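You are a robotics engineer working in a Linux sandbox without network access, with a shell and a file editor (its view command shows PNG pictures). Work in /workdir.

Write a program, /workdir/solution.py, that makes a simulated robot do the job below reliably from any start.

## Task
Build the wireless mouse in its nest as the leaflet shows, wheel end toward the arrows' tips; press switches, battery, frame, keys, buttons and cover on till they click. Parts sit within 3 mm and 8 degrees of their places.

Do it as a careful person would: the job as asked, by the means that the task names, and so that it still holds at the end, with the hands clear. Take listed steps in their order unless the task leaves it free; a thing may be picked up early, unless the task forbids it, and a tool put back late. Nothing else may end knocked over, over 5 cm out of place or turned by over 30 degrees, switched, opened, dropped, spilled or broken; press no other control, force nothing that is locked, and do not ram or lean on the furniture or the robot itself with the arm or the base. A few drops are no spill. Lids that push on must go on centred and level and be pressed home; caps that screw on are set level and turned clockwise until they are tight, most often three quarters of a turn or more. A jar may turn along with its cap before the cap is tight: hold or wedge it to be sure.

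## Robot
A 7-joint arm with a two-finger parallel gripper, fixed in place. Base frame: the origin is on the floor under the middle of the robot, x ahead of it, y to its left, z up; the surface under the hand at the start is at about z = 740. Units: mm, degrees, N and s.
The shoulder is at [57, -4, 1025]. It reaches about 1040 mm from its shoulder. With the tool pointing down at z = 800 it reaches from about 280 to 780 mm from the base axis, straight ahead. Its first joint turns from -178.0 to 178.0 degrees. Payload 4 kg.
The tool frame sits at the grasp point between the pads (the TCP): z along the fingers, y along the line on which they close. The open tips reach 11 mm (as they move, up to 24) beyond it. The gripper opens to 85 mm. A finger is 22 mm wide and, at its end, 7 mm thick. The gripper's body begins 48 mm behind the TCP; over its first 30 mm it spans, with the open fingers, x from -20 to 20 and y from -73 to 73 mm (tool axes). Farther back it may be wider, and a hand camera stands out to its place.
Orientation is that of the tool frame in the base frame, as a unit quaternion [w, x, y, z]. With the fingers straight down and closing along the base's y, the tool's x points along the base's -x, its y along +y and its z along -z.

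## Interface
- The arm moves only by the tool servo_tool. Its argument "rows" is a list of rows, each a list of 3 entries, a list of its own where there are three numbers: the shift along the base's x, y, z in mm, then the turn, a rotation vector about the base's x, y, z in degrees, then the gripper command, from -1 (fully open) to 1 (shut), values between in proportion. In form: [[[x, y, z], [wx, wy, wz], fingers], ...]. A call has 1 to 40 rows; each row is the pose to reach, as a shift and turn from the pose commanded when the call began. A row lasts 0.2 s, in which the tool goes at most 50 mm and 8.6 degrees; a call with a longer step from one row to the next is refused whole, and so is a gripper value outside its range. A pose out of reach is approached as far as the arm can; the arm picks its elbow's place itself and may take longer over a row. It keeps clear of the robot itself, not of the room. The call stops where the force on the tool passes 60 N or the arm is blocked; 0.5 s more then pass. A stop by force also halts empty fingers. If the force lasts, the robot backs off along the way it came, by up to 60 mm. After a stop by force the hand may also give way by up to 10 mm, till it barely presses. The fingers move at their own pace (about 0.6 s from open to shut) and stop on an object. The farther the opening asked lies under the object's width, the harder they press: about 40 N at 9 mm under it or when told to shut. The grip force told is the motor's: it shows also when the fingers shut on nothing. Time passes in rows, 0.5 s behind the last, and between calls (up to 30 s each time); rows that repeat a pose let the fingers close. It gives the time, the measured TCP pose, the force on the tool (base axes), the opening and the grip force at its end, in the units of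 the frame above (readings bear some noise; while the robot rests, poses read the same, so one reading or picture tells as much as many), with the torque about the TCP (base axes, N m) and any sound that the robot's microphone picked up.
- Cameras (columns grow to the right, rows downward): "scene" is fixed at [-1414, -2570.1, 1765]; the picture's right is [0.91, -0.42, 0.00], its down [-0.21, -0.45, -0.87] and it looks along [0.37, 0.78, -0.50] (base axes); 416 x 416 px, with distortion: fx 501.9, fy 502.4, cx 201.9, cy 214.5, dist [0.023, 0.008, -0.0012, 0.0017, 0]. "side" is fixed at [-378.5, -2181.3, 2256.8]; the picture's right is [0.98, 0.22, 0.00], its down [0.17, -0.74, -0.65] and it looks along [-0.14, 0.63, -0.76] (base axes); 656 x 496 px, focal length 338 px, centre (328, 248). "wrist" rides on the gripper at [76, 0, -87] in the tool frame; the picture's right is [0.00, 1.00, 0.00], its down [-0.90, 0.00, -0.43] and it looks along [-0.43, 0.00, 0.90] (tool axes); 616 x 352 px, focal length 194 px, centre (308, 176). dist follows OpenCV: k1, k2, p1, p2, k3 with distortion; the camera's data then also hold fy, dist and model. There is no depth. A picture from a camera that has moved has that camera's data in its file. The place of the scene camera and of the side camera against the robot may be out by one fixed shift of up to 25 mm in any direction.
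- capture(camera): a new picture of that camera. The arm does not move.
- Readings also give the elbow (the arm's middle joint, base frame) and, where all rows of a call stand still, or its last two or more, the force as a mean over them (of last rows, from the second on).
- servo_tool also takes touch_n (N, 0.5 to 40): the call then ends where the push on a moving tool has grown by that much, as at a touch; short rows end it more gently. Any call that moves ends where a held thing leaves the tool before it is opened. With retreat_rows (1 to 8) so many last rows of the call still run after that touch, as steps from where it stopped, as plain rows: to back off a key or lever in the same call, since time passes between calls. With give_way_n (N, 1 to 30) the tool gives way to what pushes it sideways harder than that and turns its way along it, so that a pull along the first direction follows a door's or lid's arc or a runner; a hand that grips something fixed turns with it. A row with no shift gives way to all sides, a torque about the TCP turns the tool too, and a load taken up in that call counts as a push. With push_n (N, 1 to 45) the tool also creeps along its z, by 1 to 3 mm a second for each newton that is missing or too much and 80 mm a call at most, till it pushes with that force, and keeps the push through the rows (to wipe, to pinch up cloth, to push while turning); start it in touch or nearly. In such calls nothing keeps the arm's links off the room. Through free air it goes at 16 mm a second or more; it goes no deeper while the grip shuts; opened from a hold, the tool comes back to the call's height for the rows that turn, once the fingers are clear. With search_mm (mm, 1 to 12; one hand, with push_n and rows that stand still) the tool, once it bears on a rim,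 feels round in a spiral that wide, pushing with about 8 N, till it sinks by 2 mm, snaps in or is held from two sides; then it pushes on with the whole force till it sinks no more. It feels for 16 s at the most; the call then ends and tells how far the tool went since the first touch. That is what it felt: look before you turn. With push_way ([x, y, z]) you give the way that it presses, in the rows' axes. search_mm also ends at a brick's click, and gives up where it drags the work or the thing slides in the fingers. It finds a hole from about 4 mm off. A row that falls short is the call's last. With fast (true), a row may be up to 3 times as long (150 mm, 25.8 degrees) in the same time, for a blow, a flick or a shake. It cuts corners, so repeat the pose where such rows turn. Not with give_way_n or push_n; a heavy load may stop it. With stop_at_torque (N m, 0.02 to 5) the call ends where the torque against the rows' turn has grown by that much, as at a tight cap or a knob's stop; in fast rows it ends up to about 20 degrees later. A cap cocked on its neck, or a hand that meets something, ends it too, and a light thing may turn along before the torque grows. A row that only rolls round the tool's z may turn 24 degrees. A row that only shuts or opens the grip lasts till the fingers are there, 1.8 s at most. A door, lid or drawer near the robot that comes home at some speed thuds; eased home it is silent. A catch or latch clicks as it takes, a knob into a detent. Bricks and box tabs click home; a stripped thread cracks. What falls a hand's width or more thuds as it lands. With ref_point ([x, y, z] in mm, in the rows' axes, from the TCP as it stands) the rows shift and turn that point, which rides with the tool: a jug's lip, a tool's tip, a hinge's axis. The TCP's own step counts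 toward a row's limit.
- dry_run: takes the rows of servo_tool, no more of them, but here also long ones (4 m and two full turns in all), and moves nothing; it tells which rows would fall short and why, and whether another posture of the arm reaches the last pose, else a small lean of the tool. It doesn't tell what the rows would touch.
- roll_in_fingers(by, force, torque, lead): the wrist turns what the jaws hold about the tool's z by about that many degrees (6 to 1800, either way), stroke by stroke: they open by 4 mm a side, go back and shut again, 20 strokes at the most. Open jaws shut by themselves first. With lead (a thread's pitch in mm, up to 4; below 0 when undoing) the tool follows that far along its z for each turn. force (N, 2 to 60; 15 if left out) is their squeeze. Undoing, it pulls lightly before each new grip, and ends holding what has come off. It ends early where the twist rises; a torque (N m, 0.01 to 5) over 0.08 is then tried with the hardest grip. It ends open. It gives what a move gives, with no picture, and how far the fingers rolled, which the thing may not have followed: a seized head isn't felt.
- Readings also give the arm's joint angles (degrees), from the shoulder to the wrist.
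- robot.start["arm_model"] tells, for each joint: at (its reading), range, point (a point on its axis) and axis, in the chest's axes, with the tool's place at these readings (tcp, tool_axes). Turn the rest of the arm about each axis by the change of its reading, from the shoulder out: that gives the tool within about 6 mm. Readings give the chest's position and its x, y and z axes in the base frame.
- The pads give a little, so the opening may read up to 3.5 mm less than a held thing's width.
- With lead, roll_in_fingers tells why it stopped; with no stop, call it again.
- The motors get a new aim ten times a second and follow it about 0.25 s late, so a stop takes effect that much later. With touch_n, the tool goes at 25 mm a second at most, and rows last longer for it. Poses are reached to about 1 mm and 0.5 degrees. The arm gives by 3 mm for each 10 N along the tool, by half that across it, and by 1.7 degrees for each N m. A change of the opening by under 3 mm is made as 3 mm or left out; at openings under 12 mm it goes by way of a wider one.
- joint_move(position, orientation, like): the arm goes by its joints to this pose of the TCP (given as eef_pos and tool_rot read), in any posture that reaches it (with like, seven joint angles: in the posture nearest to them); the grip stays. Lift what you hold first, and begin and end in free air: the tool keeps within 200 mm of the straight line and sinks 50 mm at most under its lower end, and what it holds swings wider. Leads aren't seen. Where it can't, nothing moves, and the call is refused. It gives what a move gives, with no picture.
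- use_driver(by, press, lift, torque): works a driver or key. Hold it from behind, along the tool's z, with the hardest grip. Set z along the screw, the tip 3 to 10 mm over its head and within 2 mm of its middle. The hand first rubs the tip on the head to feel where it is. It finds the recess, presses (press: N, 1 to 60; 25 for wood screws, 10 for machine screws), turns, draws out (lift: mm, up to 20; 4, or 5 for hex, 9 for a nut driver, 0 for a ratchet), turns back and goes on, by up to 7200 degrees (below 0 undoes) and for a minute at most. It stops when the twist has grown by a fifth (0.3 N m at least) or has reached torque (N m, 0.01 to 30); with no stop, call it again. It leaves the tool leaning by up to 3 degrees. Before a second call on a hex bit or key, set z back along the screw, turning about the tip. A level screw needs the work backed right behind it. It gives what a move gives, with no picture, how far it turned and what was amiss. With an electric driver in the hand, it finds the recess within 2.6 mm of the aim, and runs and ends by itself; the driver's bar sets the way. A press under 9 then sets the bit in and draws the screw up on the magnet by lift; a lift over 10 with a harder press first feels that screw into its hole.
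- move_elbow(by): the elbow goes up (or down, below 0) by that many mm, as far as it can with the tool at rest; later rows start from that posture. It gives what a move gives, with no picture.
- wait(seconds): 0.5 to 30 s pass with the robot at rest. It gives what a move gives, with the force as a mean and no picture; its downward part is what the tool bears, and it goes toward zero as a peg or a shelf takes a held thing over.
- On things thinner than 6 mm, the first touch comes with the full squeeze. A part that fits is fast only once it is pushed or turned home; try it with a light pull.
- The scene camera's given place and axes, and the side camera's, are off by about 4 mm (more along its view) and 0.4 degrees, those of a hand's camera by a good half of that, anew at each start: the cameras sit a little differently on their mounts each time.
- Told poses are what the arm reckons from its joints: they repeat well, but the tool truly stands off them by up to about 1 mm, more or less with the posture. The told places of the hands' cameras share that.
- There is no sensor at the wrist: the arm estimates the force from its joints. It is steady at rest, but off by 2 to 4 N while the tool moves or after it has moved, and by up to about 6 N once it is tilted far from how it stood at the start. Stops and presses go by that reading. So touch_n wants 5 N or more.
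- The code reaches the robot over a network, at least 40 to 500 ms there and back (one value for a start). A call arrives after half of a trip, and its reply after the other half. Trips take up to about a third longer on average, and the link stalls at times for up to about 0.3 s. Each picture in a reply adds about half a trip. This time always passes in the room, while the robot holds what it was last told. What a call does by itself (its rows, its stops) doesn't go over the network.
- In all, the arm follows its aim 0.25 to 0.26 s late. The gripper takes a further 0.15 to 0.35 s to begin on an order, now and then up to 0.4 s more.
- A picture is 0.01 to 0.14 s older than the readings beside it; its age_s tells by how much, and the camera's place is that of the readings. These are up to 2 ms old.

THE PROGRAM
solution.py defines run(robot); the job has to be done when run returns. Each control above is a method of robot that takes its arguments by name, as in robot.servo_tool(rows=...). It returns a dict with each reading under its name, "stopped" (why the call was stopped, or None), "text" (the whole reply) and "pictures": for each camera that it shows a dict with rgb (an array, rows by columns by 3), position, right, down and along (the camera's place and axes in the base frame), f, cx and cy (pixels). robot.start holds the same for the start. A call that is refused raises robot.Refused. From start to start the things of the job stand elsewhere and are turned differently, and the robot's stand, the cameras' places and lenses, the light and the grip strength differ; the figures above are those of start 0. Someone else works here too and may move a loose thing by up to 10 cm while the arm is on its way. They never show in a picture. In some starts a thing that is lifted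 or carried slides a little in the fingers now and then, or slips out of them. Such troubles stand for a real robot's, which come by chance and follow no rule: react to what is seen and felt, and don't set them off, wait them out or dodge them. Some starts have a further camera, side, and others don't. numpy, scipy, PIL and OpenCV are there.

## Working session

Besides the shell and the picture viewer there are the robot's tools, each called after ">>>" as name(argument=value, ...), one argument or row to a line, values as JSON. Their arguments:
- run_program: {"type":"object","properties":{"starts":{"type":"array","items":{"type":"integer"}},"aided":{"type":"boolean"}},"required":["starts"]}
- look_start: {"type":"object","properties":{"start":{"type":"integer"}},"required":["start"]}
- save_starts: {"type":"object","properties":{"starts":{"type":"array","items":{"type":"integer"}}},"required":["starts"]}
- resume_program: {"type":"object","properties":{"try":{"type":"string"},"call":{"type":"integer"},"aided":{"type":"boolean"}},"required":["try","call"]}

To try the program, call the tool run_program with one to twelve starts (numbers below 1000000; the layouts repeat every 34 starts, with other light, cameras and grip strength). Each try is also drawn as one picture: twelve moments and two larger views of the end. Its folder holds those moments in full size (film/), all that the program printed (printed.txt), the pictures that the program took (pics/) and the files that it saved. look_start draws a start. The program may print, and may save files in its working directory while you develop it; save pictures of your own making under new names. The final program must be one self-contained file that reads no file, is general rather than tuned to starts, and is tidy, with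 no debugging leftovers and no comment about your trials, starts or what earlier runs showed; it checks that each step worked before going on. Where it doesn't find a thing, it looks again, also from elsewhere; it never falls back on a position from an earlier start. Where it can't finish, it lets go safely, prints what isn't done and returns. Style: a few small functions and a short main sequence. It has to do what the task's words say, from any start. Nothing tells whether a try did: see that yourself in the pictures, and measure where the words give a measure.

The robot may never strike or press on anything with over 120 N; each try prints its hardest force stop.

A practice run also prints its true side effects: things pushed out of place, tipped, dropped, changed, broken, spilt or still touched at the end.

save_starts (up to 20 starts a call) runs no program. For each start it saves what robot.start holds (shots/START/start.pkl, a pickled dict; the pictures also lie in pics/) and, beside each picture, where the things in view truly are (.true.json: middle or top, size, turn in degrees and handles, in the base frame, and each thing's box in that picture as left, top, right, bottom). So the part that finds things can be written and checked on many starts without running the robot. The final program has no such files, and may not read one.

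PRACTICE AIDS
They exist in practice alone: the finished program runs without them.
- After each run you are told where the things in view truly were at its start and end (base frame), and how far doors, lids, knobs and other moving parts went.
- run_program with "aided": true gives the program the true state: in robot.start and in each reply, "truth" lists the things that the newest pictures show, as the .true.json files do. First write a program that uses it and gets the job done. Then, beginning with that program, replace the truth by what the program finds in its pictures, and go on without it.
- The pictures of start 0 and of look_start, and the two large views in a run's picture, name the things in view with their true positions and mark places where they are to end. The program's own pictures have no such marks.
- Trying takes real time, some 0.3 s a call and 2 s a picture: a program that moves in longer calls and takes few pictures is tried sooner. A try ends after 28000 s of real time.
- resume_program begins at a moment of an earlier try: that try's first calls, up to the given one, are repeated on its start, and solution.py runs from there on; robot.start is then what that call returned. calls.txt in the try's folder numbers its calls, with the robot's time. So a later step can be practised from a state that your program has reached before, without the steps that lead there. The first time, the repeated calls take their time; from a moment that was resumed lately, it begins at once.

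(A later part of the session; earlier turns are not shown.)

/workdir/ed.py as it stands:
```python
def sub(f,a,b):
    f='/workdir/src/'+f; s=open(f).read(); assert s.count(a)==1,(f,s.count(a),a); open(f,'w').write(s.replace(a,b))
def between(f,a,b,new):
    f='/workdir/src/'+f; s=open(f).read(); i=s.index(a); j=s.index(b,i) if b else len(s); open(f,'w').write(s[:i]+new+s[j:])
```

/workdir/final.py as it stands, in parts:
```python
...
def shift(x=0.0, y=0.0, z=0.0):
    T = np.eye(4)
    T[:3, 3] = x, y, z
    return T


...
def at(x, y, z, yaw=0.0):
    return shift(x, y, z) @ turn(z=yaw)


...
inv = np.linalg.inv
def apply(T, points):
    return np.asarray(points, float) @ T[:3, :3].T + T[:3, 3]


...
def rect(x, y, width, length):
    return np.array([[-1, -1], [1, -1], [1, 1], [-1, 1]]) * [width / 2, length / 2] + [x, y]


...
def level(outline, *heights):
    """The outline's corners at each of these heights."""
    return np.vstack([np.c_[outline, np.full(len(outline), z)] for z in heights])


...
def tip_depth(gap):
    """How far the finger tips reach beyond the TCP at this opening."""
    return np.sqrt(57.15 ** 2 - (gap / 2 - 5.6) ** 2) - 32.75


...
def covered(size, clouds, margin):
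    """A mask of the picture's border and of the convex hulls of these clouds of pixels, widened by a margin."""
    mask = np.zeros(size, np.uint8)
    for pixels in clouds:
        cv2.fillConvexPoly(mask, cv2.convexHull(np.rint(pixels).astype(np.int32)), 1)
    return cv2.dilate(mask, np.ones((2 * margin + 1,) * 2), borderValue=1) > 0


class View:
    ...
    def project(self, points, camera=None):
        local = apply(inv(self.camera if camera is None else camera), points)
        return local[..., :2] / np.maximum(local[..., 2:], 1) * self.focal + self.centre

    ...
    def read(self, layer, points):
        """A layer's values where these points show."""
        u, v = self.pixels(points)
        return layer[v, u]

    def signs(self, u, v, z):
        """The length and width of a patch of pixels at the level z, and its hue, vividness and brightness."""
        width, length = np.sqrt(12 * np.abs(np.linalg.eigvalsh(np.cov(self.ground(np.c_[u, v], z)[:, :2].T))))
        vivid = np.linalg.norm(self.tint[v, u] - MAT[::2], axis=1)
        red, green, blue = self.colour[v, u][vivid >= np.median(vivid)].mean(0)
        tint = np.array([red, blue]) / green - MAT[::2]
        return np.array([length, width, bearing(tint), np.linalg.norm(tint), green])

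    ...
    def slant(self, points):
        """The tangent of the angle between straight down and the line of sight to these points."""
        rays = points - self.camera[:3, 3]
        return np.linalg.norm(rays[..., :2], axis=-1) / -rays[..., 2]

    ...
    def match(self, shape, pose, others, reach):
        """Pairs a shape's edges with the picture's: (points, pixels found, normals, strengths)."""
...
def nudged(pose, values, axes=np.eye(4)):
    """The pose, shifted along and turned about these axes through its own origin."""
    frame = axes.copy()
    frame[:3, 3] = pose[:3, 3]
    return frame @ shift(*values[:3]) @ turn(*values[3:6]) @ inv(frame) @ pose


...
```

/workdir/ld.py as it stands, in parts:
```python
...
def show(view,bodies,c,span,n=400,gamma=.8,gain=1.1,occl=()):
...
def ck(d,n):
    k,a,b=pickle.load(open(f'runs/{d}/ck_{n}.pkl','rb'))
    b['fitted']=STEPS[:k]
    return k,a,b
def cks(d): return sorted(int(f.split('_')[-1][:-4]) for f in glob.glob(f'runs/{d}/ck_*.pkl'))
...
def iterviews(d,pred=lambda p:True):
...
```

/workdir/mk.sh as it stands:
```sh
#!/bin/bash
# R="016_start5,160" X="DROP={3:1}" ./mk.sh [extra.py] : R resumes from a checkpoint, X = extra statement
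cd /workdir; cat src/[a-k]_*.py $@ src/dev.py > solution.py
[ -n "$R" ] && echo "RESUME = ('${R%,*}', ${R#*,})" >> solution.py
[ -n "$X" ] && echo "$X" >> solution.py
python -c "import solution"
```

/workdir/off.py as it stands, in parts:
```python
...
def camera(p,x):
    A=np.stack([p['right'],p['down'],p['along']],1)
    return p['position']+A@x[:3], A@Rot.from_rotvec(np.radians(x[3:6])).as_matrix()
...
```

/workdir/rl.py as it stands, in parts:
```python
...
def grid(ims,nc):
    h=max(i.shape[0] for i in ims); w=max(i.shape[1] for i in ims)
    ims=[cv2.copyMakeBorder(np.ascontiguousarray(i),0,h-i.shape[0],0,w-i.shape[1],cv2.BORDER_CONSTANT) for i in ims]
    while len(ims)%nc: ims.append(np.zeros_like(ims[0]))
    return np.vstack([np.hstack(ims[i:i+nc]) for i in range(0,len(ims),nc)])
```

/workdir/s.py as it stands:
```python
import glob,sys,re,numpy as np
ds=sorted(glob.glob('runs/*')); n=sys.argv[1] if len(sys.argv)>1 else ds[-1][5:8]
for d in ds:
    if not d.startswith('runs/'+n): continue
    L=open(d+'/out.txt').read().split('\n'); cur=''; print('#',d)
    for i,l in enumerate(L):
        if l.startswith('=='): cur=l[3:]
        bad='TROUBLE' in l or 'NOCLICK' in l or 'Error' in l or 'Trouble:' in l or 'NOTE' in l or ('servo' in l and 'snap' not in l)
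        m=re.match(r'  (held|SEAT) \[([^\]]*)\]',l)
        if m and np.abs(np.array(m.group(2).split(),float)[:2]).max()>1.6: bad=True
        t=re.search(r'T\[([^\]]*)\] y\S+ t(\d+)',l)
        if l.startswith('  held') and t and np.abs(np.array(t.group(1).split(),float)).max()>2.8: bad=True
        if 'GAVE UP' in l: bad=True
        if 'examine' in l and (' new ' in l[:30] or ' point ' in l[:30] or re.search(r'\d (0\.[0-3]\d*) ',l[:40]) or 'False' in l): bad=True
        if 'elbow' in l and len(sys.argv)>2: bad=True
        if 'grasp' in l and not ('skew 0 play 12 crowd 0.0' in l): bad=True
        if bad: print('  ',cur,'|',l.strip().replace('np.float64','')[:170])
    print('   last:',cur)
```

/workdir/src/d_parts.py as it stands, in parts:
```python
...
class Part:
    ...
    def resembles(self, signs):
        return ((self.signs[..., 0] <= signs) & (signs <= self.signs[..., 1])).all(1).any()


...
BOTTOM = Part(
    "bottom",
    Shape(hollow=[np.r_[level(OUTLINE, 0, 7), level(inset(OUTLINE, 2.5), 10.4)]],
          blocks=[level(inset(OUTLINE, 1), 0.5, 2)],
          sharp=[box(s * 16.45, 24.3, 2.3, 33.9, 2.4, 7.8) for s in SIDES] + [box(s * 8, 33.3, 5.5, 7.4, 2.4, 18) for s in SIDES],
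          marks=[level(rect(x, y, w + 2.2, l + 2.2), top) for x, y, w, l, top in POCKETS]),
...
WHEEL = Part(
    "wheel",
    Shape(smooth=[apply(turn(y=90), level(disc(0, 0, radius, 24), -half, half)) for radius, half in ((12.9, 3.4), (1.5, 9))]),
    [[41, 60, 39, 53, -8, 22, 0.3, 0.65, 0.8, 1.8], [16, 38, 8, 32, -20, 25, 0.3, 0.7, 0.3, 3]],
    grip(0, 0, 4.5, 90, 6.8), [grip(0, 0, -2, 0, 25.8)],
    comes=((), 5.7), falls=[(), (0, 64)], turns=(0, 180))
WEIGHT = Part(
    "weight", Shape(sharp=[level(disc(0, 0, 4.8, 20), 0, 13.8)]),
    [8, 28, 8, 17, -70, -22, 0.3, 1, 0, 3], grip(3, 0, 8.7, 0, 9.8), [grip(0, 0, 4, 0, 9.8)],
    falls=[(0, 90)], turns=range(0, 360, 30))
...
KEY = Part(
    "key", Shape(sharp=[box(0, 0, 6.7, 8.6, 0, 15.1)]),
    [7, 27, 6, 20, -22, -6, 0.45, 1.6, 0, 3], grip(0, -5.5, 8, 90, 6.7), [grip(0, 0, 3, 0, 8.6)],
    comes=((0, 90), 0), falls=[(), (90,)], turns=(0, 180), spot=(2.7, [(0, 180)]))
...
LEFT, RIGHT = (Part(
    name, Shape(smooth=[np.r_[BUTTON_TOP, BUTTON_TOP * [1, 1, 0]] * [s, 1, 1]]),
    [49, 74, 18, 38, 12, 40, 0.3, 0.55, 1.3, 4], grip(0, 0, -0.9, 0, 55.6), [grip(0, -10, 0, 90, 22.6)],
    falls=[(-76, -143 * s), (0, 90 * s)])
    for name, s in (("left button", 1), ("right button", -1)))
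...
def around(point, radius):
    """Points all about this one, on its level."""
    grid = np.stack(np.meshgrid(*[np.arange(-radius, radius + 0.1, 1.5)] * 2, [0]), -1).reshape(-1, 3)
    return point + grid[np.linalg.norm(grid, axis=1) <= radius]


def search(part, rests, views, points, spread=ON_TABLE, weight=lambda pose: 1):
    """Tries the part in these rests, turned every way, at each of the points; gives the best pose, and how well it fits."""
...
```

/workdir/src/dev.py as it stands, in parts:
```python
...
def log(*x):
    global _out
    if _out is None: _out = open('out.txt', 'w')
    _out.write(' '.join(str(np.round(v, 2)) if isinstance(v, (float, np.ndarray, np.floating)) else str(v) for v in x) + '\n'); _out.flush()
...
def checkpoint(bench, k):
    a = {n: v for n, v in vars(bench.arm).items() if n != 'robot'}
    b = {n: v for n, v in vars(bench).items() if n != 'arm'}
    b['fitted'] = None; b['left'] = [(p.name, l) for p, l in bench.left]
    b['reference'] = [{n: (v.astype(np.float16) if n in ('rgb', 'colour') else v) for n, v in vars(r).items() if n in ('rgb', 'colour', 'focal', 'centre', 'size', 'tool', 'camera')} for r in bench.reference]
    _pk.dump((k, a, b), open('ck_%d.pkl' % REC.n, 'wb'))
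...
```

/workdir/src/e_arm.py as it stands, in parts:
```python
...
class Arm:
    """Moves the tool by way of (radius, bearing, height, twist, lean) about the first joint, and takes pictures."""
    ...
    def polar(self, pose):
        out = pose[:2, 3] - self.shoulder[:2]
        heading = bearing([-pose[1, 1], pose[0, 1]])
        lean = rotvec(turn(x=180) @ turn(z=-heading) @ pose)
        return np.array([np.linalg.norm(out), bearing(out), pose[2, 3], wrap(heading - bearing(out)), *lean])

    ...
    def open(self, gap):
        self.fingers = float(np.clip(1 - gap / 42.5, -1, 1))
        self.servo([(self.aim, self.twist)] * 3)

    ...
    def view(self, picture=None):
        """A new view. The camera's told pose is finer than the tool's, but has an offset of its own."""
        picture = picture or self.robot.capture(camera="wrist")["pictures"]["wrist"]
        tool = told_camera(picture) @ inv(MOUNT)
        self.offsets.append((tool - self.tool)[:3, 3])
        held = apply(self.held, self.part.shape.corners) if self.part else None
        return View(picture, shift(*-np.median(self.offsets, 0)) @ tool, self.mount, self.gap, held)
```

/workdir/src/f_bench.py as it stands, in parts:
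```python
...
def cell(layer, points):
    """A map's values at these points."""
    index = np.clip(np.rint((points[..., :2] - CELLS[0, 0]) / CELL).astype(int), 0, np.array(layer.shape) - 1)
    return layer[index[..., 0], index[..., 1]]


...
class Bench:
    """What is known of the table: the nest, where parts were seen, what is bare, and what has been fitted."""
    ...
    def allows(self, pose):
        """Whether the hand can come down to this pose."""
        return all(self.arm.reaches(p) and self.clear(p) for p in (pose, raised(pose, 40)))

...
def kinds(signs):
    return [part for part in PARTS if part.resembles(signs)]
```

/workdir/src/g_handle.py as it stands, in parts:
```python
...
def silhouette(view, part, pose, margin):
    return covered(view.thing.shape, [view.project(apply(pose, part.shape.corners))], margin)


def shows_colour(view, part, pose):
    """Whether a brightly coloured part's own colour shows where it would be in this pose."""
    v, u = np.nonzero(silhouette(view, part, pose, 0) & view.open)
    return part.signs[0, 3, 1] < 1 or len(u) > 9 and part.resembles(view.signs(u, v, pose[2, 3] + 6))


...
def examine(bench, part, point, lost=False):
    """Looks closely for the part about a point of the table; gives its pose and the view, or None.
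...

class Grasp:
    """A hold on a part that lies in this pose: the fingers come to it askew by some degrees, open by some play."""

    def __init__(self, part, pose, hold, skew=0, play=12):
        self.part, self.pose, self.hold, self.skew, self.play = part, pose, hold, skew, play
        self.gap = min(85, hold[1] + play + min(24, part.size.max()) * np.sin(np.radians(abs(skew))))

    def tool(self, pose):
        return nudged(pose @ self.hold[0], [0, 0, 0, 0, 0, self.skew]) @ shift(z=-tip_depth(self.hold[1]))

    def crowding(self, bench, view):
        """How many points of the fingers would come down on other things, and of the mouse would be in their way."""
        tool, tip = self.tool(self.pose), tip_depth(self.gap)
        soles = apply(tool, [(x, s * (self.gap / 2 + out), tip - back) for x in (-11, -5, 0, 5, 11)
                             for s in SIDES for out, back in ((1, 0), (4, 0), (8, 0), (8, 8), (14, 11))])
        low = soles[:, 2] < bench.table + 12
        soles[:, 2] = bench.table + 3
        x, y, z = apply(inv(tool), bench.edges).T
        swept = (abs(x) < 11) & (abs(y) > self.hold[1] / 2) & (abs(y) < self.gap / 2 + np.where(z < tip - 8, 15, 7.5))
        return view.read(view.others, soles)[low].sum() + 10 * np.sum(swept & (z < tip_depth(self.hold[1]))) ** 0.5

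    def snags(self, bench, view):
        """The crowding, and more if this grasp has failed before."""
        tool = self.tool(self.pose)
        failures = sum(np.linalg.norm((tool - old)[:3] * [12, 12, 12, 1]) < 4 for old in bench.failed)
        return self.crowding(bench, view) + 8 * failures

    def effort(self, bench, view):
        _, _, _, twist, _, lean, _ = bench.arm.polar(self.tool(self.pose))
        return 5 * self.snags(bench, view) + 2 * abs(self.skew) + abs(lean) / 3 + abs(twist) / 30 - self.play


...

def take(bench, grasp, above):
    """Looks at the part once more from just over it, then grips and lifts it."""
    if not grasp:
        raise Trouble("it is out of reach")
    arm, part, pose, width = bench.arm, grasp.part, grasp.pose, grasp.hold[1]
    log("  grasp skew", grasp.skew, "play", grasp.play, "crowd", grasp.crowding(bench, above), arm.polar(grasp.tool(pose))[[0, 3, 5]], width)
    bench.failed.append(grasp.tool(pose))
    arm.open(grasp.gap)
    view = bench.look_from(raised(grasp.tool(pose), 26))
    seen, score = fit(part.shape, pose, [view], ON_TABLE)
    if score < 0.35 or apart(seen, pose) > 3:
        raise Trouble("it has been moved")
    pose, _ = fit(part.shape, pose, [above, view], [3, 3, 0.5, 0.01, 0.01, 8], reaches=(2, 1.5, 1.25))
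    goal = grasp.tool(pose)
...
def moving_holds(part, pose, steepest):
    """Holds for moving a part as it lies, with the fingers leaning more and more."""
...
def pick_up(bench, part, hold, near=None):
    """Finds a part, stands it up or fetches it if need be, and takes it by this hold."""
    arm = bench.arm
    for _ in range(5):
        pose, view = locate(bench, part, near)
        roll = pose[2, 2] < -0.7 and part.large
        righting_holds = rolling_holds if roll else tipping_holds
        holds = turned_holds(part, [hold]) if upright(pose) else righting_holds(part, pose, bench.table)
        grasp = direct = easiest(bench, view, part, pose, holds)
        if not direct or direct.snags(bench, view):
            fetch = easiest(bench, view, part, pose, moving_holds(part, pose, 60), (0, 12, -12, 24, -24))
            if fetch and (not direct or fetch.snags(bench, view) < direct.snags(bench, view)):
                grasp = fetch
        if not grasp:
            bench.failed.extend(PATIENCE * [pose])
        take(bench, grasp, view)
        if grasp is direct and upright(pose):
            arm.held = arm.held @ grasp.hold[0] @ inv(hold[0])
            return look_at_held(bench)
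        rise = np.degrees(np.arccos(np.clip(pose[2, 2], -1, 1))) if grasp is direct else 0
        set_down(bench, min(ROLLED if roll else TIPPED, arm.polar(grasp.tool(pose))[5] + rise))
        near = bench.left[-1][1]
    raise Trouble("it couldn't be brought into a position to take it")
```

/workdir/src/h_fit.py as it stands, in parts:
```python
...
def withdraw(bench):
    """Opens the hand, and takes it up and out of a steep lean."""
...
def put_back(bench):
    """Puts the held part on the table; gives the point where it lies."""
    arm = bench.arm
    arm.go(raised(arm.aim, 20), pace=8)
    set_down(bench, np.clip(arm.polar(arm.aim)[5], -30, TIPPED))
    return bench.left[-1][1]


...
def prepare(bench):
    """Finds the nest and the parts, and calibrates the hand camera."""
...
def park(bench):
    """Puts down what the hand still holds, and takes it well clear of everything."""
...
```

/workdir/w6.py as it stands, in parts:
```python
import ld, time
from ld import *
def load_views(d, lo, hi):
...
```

View /workdir/v/a.png

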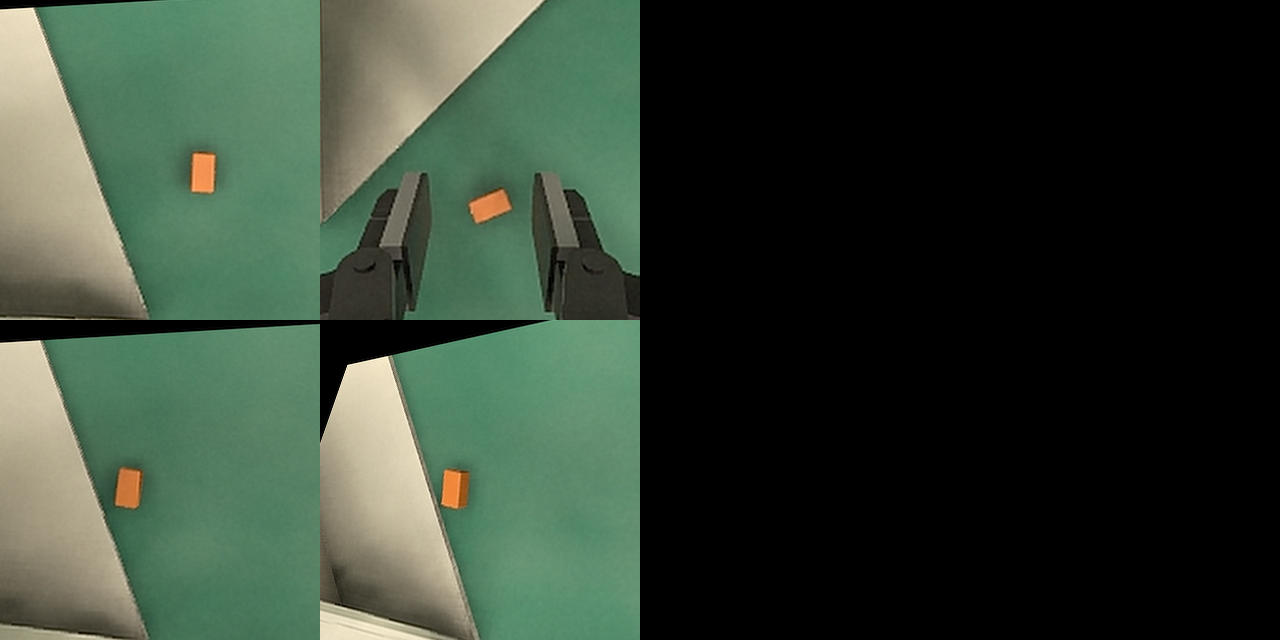

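```bash
cd /workdir && cat > w9.py <<'EOF'
import glob,re
for f in sorted(glob.glob('runs/03[4-9]*/out.txt')+glob.glob('runs/043*/out.txt')):
    L=open(f).read().split('\n')
    if any('DROPPED' in l for l in L): continue
    for i,l in enumerate(L):
        if l.startswith('=='): cur=l.split(' call')[0][3:]
        m=re.match(r'  grasp skew (\S+) play (\S+) crowd (\S+) \[(.*)\] (\S+)',l)
        if m and not L[i+1].startswith('  grasp'):
            r,tw,lean=map(float,m.group(4).split())
            nxt=' '.join(x for x in L[i+1:i+4] if 'TROUBLE' in x)
            if m.group(1)!='0' or 'missed' in nxt or 'met some' in nxt:
                print(f[5:16],cur,'skew',m.group(1),'crowd',m.group(3),'r %.0f tw %.0f lean %.0f'%(r,tw,lean),'w',m.group(5),nxt[10:45])
EOF
python w9.py
```

```text
034_start17 lens skew 0 crowd 6.0 r 574 tw 76 lean 40 w 13.8 111 the fingers met something t 209
034_start17 lens skew 0 crowd 3.0 r 589 tw -15 lean -20 w 19.9 128 the fingers met something t 246
034_start17 lens skew 0 crowd 4.0 r 571 tw -19 lean -20 w 7.4 143 the fingers met something t 276
034_start17 lens skew 0 crowd 6.0 r 581 tw -16 lean 30 w 19.9 158 the fingers met something t 306
034_start17 lens skew 0 crowd 7.0 r 600 tw 74 lean 0 w 12.5 189 the fingers met something t 374
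034_start17 lens skew 0 crowd 4.0 r 589 tw -14 lean -0 w 7.4 204 the fingers met something t 404
034_start18 bottom skew 12 crowd 0.0 r 730 tw -77 lean 20 w 7.4 85 it slipped out of the fingers t 
034_start18 bottom skew 12 crowd 0.0 r 736 tw -71 lean 20 w 7.4 
034_start18 weight skew -12 crowd 0.0 r 818 tw 6 lean 30 w 9.8 467 the fingers missed it t 887.1 i
034_start18 weight skew 12 crowd 0.0 r 817 tw -43 lean 50 w 9.8 
034_start18 frame skew 0 crowd 0.0 r 693 tw -82 lean 0 w 13.6 597 the fingers met something t 112
036_start18 bottom skew 12 crowd 0.0 r 730 tw -77 lean 20 w 7.4 
036_start18 frame skew 0 crowd 0.0 r 693 tw -82 lean 0 w 13.6 603 the fingers met something t 111
036_start26 weight skew 0 crowd 0.0 r 616 tw -23 lean -0 w 13.8 420 the fingers missed it t 858.4 i
036_start26 weight skew 0 crowd 41.23 r 599 tw -2 lean 40 w 13.8 431 the fingers met something t 885
038_start21 board 164 skew 0 crowd 0.0 r 393 tw 113 lean -24 w 42 the fingers missed it
043_start68 key skew -24 crowd 0.0 r 750 tw 64 lean 30 w 15.1 492 the fingers missed it t 1034.4 
043_start71 left button skew 24 crowd 0.0 r 880 tw 38 lean 50 w 55.6 615 the fingers missed it t 1193.5 
043_start71 left button skew 12 crowd 0.0 r 884 tw 23 lean 40 w 55.6 
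043_start74 right button skew 0 crowd 0.0 r 418 tw -141 lean -0 w 55.6 669 the fingers missed it t 1371.6 
043_start78 wheel skew 0 crowd 0.0 r 612 tw -56 lean -0 w 6.8 295 the fingers missed it t 588.5 i
043_start78 wheel skew 0 crowd 0.0 r 612 tw 27 lean -0 w 6.8 343 the fingers missed it t 679.5 i
```

```bash
cd /workdir && cat > w10.py <<'EOF'
from w6 import *
def state(d,call):
    k,a,b=ck(d,max(x for x in cks(d) if x<=call))
    arm=Arm.__new__(Arm); vars(arm).update(a); bench=Bench(arm); vars(bench).update(b); bench.failed=[]
    return bench
if __name__=='__main__':
    ims=[]
    for d,call in (('043_start68',487),('043_start71',610),('036_start18',52)):
        bench=state(d,call)
        T=None
        for v in iterviews(d,lambda p:p['call']<45):
            for t in v.truth or []:
                if t['name']=='mouse leaflet': T=t
        L=at(*T['centre'][:2],740,T['yaw'])
        g=np.stack(np.meshgrid(np.arange(-330,330,1.),np.arange(380,60,-1.),[0]),-1)[:,:,0]
        P=apply(bench.nest,g); h=cell(bench.headroom,P); im=np.dstack([np.clip(h*3,0,255)]*3).astype(np.uint8); im[h==0]=(0,0,120)
        im[...,1]=np.where(cell(bench.ever_bare,P),np.maximum(im[...,1],60),im[...,1])
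        c=apply(inv(bench.nest)@L,level(rect(0,0,420,193),0))[:,:2]; cv2.polylines(im,[np.c_[c[:,0]+330,380-c[:,1]].astype(np.int32)],True,(0,255,255))
        ims.append(im)
    cv2.imwrite('v/a.png',grid(ims,2))
EOF
python w10.py
```

```text
(no output)
```

View /workdir/v/a.png

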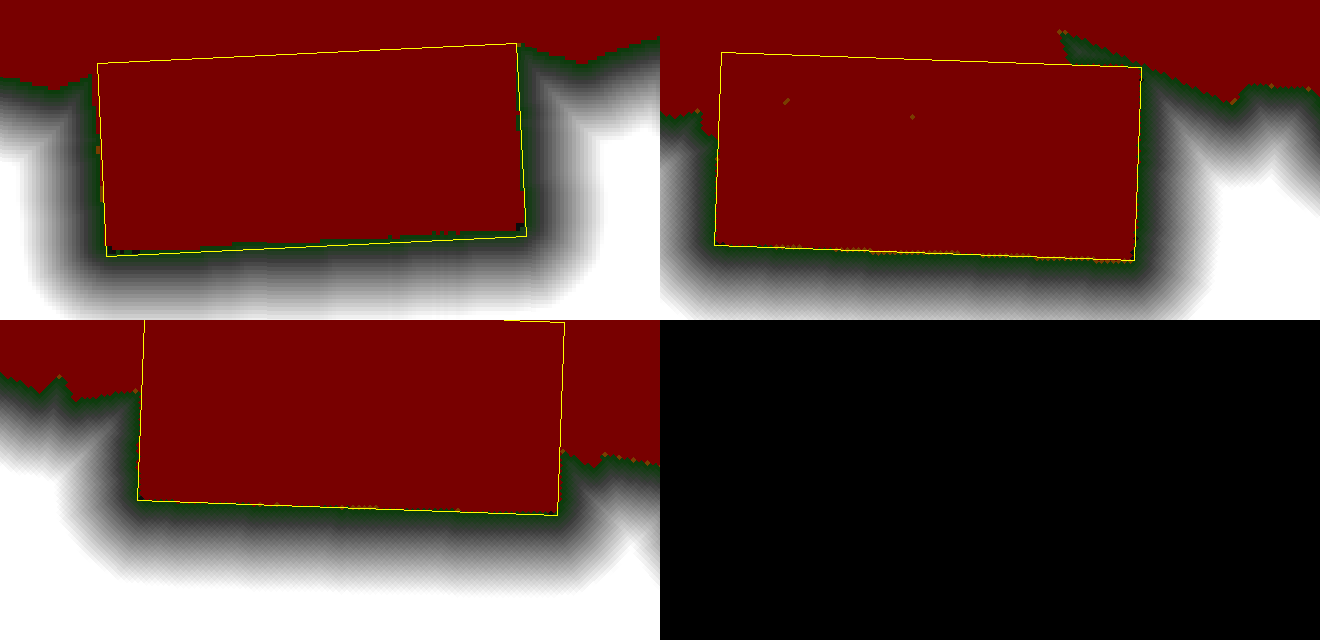

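```bash
cd /workdir && cat > w11.py <<'EOF'
from w10 import *
def tool(pose,hold,skew,roll):
    T=nudged(pose@hold[0],[0,0,0,0,0,skew]); way=np.cross(T[:3,1],[0,0,1])
    return nudged(T,np.r_[0,0,0,roll*way/np.linalg.norm(way)])@shift(z=-tip_depth(hold[1]))
C=[('043_start68',487,KEY,at(787,-205,740.7,-108-180)@KEY.rests[0]),('043_start68',487,KEY,at(797,-176,740.7,-205+90)@KEY.rests[0])]
import re
for d,name,part,k in (('043_start68','key',KEY,0),('043_start68','key',KEY,1),('043_start71','left button',LEFT,0),('034_start18','bottom',BOTTOM,0),('034_start18','weight',WEIGHT,-1)):
    Ls=[l for l in open(f'runs/{d}/out.txt') if l.startswith('  examine '+name)]
    P=[]
    for l in Ls:
        m=re.search(r'\[([^\]]*)\] (\S+) (\S+)',l); p=np.array(m.group(1).split(),float)
        if np.hypot(p[0]-60,p[1])>700: P.append((p,float(m.group(2))))
    p,yaw=P[k]; R=part.rests[0].copy(); R[:3,3]=0; pose=at(*p,yaw)@R
    bench=state(d,400); print(d,name,p,yaw,apply(inv(bench.nest),p))
    holds=list(moving_holds(part,pose,60)); res={}
    for hold in holds:
        for skew in (0,6,-6,12,-12,24,-24):
            for roll in (0,4,-4,8,-8,15,-15,25,-25):
                T=tool(pose,hold,skew,roll)
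                if bench.allows(T):
                    res.setdefault((abs(skew)+1.5*abs(roll),abs(skew),abs(roll),float(hold[1])),set()).add(round(bench.arm.polar(tool(pose,hold,0,0))[5]))
    for key in sorted(res)[:7]: print('   ',key[1:],sorted(res[key]))
EOF
python w11.py
```

```text
043_start68 key [ 794.72 -205.95  744.03] -198.03 [237.53 209.58  -6.65]
    (0, 8, 15.1) [-20, -10, 0]
    (6, 8, 15.1) [-30, -20, -10, 0, 30, 40]
    (12, 4, 15.1) [-30, -20, 30, 40, 50]
    (0, 15, 15.1) [-30, -20, -10, 0, 20, 30, 40]
    (12, 8, 15.1) [-30, -20, 0, 30, 40, 50, 60]
    (24, 0, 15.1) [-30, 30, 40, 50, 60]
    (6, 15, 15.1) [-30, -20, -10, 0, 20, 30, 40, 50]
043_start68 key [ 803.77 -178.09  744.03] -205.14 [209.7  218.74  -6.65]
043_start71 left button [827.8  434.89 740.21] -136.66 [208.26 208.84  -9.99]
    (12, 4, 55.6) [40, 50, 60]
    (12, 8, 55.6) [50, 60]
    (24, 0, 55.6) [50, 60]
    (6, 15, 55.6) [50, 60]
    (24, 4, 55.6) [40, 50, 60]
    (12, 15, 55.6) [50, 60]
    (24, 8, 55.6) [50, 60]
034_start18 bottom [584.3  471.24 740.2 ] -40.94 [-90.06  62.62 -10.  ]
    (0, 0, 57.6) [-30, -20, -10, 0, 10, 20, 30, 40, 50, 60]
    (0, 4, 7.4) [-30, -20, -10, 0, 10, 20, 30]
    (0, 4, 57.6) [-30, -20, -10, 0, 10, 20, 30, 40, 50, 60]
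    (6, 0, 7.4) [-30, 30, 40]
    (6, 0, 57.6) [-30, -20, -10, 0, 10, 20, 30, 40, 50, 60]
    (0, 8, 7.4) [-30, -20, -10, 0, 10, 20, 30, 40, 50]
    (0, 8, 57.6) [-30, -20, -10, 0, 10, 20, 30, 40, 50, 60]
034_start18 weight [734.16 478.58 740.2 ] -198.96 [ 10.76 173.74 -10.  ]
    (12, 0, 9.8) [50]
    (6, 8, 9.8) [-30, 30, 40, 50, 60]
    (12, 4, 9.8) [-30, 30, 40, 50, 60]
    (0, 15, 9.8) [-30, -20, 20, 30, 40, 50]
    (12, 8, 9.8) [-30, -20, 20, 30, 40, 50, 60]
    (24, 0, 9.8) [-30, 30, 40, 50, 60]
    (6, 15, 9.8) [-30, -20, 20, 30, 40, 50, 60]
```

```bash
cd /workdir && cat > w12.py <<'EOF'
from w10 import *
import re
ims=[]
def cases(d):
    out=[]; L=open(f'runs/{d}/out.txt').read().split('\n')
    for i,l in enumerate(L):
        if l.startswith('== wheel'): c0=int(l.split()[-1])
        if l.startswith('== weight'): return c0,int(l.split()[-1]),out
        m=re.match(r'  examine wheel (\S+) (\d) (\S+) \S+ \S+ \[([^\]]*)\] (\S+) (\S+) (.*)',l)
        if m: out.append((m.group(1),float(m.group(3)),np.array(m.group(4).split(),float),float(m.group(5)),float(m.group(6)),m.group(7)))
for d in sorted(glob.glob('runs/043*')+glob.glob('runs/039*')):
    d=d[5:]; c0,c1,C=cases(d); V=list(iterviews(d,lambda p:c0<p['call']<c1)); seen=0
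    for why,score,p,yaw,up,t in C:
        if up<.9 or score<.33: continue
        pose=at(*p,yaw); v=min(V,key=lambda v:v.slant(p)+abs(v.camera[2,3]-900)/40)
        m=silhouette(v,WHEEL,pose,0)&v.open; tread=covered(m.shape,[v.project(apply(pose,WHEEL.shape.hulls[0].points))],0)&v.open
        tread=cv2.erode(tread.astype(np.uint8),np.ones((3,3)))>0
        g=v.colour[tread][:,1]
        print(d,why,score,t[:28],'green pct',np.percentile(g,[25,50,75]))
        if seen<2 and (d[-2:] in('78','75','74','69')): ims.append(show(v,[],p,90,n=240)); seen+=1
cv2.imwrite('v/a.png',grid(ims,6))
EOF
python w12.py
```

```text
039_start12 blob 0.64 T[0.2 0.2 0.7] y-90 t90 z[74 green pct [0.41 0.49 0.53]
039_start12 blob 0.59 T[-0.1 -0.2 -0. ] y89 t90 z[ green pct [0.43 0.47 0.53]
039_start2 blob 0.64 T[-0.   0.5  0.8] y-90 t90 z green pct [0.41 0.47 0.53]
039_start27 blob 0.7 T[0.3 0.1 1.1] y-90 t90 z[74 green pct [0.39 0.46 0.52]
039_start28 blob 0.56 T[-1.2 -0.4  1.6] y91 t90 z[ green pct [0.42 0.49 0.54]
039_start29 blob 0.74 T[0.7 1.2 0.5] y89 t90 z[743 green pct [0.39 0.48 0.54]
039_start30 blob 0.67 T[0.5 0.7 0.8] y90 t90 z[743 green pct [0.42 0.49 0.56]
039_start31 blob 0.54 T[0.1 0.8 0.9] y90 t90 z[743 green pct [0.43 0.49 0.57]
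039_start32 blob 0.68 T[0.2 0.1 0.6] y-89 t90 z[74 green pct [0.39 0.45 0.5 ]
039_start33 blob 0.76 T[-0.  -0.7  0.8] y90 t90 z[ green pct [0.39 0.44 0.48]
039_start8 blob 0.72 T[-0.3  0.2  0.9] y91 t90 z[ green pct [0.42 0.49 0.53]
039_start8 blob 0.63 T[-0.3 -0.2  0.2] y-89 t90 z green pct [0.43 0.48 0.52]
039_start9 blob 0.59 T[0.2 0.2 0.9] y90 t90 z[743 green pct [0.4  0.47 0.53]
043_start68 blob 0.74 T[-0.5  1.6  1.3] y91 t90 z[ green pct [0.37 0.47 0.54]
043_start68 blob 0.69 T[-0.   0.7  0.6] y-90 t90 z green pct [0.38 0.44 0.49]
043_start69 blob 0.7 T[ 0.  -0.1  0.9] y-89 t90 z green pct [0.4  0.47 0.53]
043_start71 blob 0.78 T[ 0.2 -0.5  0.8] y-90 t90 z green pct [0.4  0.45 0.48]
043_start71 blob 0.67 T[-0.2 -0.1  0.1] y-90 t90 z green pct [0.4  0.47 0.5 ]
043_start72 blob 0.72 T[ 0.3 -0.1  0.5] y-90 t90 z green pct [0.39 0.47 0.52]
043_start73 blob 0.69 T[ 0.6 -0.1  0.8] y-90 t90 z green pct [0.39 0.45 0.5 ]
043_start74 blob 0.61 T[-0.  -0.2  1.4] y90 t90 z[ green pct [0.44 0.51 0.57]
043_start75 point 0.46 T[98.  16.9  0.7] y41 t90 z[ green pct [1.23 1.36 1.4 ]
043_start75 blob 0.45 T[0.8 0.  0.7] y-92 t90 z[74 green pct [0.46 0.52 0.58]
043_start78 point 0.48 T[ -35.6 -142.6    0.8] y32  green pct [1.15 1.25 1.34]
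043_start78 point 0.38 T- green pct [1.1  1.25 1.47]
043_start78 new 0.38 T- green pct [1.16 1.27 1.33]
043_start78 point 0.36 T- green pct [1.17 1.27 1.31]
043_start78 new 0.37 T- green pct [1.2  1.34 1.39]
043_start78 point 0.38 T- green pct [1.13 1.23 1.29]
043_start78 point 0.39 T- green pct [1.34 1.53 1.68]
043_start78 point 0.35 T- green pct [1.35 1.53 1.67]
043_start78 new 0.36 T- green pct [1.14 1.26 1.34]
043_start78 point 0.37 T- green pct [1.17 1.26 1.34]
043_start78 blob 0.75 T[ 0.3 -0.3  0.8] y90 t90 z[ green pct [0.39 0.47 0.54]
043_start79 blob 0.81 T[0.  0.5 0.6] y90 t90 z[743 green pct [0.37 0.44 0.49]
043_start81 blob 0.63 T[ 0.8 -0.3  0.1] y-90 t90 z green pct [0.37 0.44 0.51]
043_start82 blob 0.7 T[-0.1  0.7  1.2] y-90 t90 z green pct [0.39 0.46 0.53]
043_start83 blob 0.71 T[0.6 0.2 0.9] y90 t90 z[743 green pct [0.4  0.51 0.57]
```

View /workdir/v/a.png

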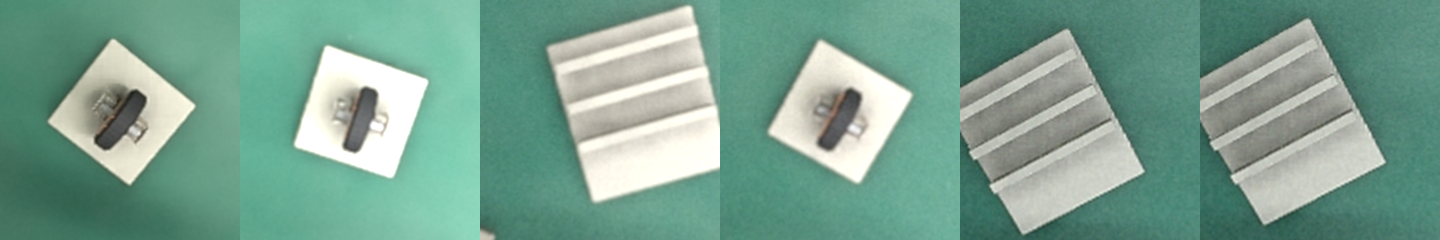

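```bash
cd /workdir && cat > e2.py <<'EOF'
from ed import *
between('g_handle.py','def shows_colour','def stands_alone','''def shows_colour(view, part, pose):
    """Whether a brightly coloured part's own colour, or the wheel's dark tread, shows where it would be in this pose."""
    v, u = np.nonzero(silhouette(view, part, pose, 0) & view.open)
    if part is WHEEL:
        return np.sum(view.colour[v, u, 1] < 0.7) > 0.2 * len(u)
    return part.signs[0, 3, 1] < 1 or len(u) > 9 and part.resembles(view.signs(u, v, pose[2, 3] + 6))


''')
EOF
python e2.py; cat > w13.py <<'EOF'
from w10 import *
import re
def cases(d):
    out=[]; L=open(f'runs/{d}/out.txt').read().split('\n')
    for i,l in enumerate(L):
        if l.startswith('== wheel'): c0=int(l.split()[-1])
        if l.startswith('== weight'): return c0,int(l.split()[-1])
    return 0,0
for d in sorted(glob.glob('runs/04[02]*')):
    d=d[5:]; c0,c1=cases(d); out=[]
    for v in iterviews(d,lambda p:c0<p['call']<c1):
        for t in v.truth or []:
            if t['name']=='scroll wheel' and t['centre'][2]<756 and v.slant(np.array(t['centre']))<.8 and 140<v.camera[2,3]-740<200:
                c=np.array(t['centre']); pose,score=search(WHEEL,WHEEL.rests[1:],[v],around(np.r_[c[:2],740.2],3))
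                vv,u=np.nonzero(silhouette(v,WHEEL,pose,0)&v.open); out.append((round(score,2),round(pose[2,2],1),round(np.mean(v.colour[vv,u,1]<.7),2)))
    print(d,[tuple(map(float,o)) for o in out])
EOF
python w13.py
```

```text
040_start22 [(0.8, 1.0, 0.64), (0.52, 1.0, 0.92), (0.8, 1.0, 0.67)]
040_start26 [(0.74, 1.0, 0.66), (0.6, 1.0, 0.92), (0.73, 1.0, 0.63), (0.75, 1.0, 0.65), (0.62, 1.0, 0.92), (0.79, 1.0, 0.62)]
040_start36 [(0.76, 0.4, 0.49), (0.55, 0.4, 0.62), (0.52, 0.4, 0.93), (0.75, 0.4, 0.51), (0.52, 0.4, 0.65), (0.59, 0.4, 0.92), (0.69, 1.0, 0.64), (0.54, 1.0, 0.88), (0.83, 1.0, 0.69)]
040_start41 [(0.8, 0.4, 0.45), (0.63, 0.4, 0.49), (0.74, 0.4, 0.46), (0.68, 0.4, 0.5), (0.77, 0.4, 0.48), (0.71, 0.4, 0.55), (0.84, 0.4, 0.49), (0.68, 0.4, 0.62), (0.69, 1.0, 0.67), (0.61, 1.0, 0.88), (0.8, 1.0, 0.69)]
040_start45 [(0.88, 0.4, 0.47), (0.64, 0.4, 0.55), (0.7, 1.0, 0.66), (0.63, 1.0, 0.9), (0.85, 1.0, 0.68)]
040_start49 [(0.87, 0.4, 0.46), (0.65, 0.4, 0.56), (0.7, 0.4, 0.47), (0.61, 0.4, 0.56), (0.67, 1.0, 0.79), (0.74, 1.0, 0.82), (0.73, 1.0, 0.88)]
042_start26 [(0.8, 1.0, 0.62), (0.61, 1.0, 0.88), (0.84, 1.0, 0.64), (0.5, 0.4, 0.38), (0.71, 0.4, 0.76), (0.72, 0.4, 0.57), (0.54, 0.4, 0.76), (0.51, 0.4, 0.37), (0.67, 0.4, 0.74), (0.53, 0.4, 0.71), (0.54, 0.4, 0.87), (0.57, 0.4, 0.93), (0.88, 0.4, 0.46), (0.82, 0.4, 0.52), (0.65, 0.4, 0.53), (0.65, 0.4, 0.58), (0.69, 1.0, 0.69), (0.55, 1.0, 0.87), (0.82, 1.0, 0.63)]
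042_start36 [(0.75, 1.0, 0.74), (0.53, 1.0, 0.93), (0.84, 1.0, 0.83)]
042_start41 [(0.66, 0.4, 0.73), (0.69, 0.4, 0.85), (0.68, 0.4, 0.82), (0.72, 0.4, 0.52), (0.66, 0.4, 0.62), (0.73, 0.4, 0.53), (0.67, 0.4, 0.6), (0.72, 1.0, 0.67), (0.66, 1.0, 0.88), (0.77, 1.0, 0.69)]
042_start49 []
042_start52 [(0.74, 0.4, 0.51), (0.83, 0.4, 0.49), (0.64, 0.4, 0.65), (0.69, 1.0, 0.63), (0.63, 1.0, 0.88), (0.82, 1.0, 0.72)]
042_start57 []
```

```bash
cd /workdir && cat > e2.py <<'EOF'
from ed import *
between('g_handle.py','class Grasp:','    def crowding','''class Grasp:
    """A hold on a part that lies in this pose: the fingers come to it askew and rolled by some degrees, open by some play."""

    def __init__(self, part, pose, hold, skew, roll, play):
        self.part, self.pose, self.hold, self.skew, self.roll, self.play = part, pose, hold, skew, roll, play
        self.gap = min(85, hold[1] + play + min(24, part.size.max()) * np.sin(np.radians(abs(skew))))
        self.risk = abs(skew) * (1 + hold[1] / 10) + roll ** 2 * hold[1] / 25 - play

    def tool(self, pose):
        tips = nudged(pose @ self.hold[0], [0, 0, 0, 0, 0, self.skew])
        rise = (self.gap / 2 + 4) * np.sin(np.radians(abs(self.roll)))
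        return nudged(tips, [0, 0, rise, *self.roll * np.cross(tips[:3, 1], [0, 0, 1])]) @ shift(z=-tip_depth(self.hold[1]))

''')
between('g_handle.py','        return 5 * self.snags','def take(','''        return self.risk + 5 * self.snags(bench, view) + abs(lean) / 3 + abs(twist) / 30


def easiest(bench, view, part, pose, holds, skews=(0,), rolls=(0,)):
    """The easiest way to take a part by one of these holds, or None if the arm can take none."""
    grasps = [Grasp(part, pose, *way) for way in itertools.product(holds, skews, rolls, (12, 8, 5))]
    best, least = None, np.inf
    for grasp in sorted(grasps, key=lambda grasp: grasp.risk):
        if grasp.risk < least and bench.allows(grasp.tool(pose)) and (effort := grasp.effort(bench, view)) < least:
            best, least = grasp, effort
    return best


''')
sub('g_handle.py','(0, 12, -12, 24, -24))','range(-24, 25, 6), range(-8, 9, 4))')
sub('g_handle.py','''"play", grasp.play, "crowd"''','''"roll", grasp.roll, "play", grasp.play, "crowd"''')
EOF
python e2.py; sed -i 's/skew 0 play 12 crowd 0.0/skew 0 roll 0 play 12 crowd 0.0/' s.py
cat > src/x_far.py <<'EOF'
def build(bench, first=0):
    prepare(bench); checkpoint(bench, 0)
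    global finds
    far = [(m, s) for m, s in bench.sightings if np.hypot(m[0] - 60, m[1]) > 700 and apply(inv(bench.nest), m)[1] > 120 and abs(apply(inv(bench.nest), m)[0]) < 330]
    for m, s in far:
        for part in kinds(s):
            log('==', part.name, 'call', REC.n, apply(inv(bench.nest), m))
            found = examine(bench, part, m)
            if not found: continue
            near = m; bench.failed = []
            for attempt in range(4):
                try:
                    pick_up(bench, part, part.hold, near); put_back(bench); log('  NOTE OK'); break
                except Trouble as t:
                    log('  TROUBLE', REC.n, t); withdraw(bench)
                except Missing as t:
                    log('  TROUBLE', REC.n, t); break
            break
    park(bench)
EOF
./mk.sh src/x_far.py
```

```text
(no output)
```

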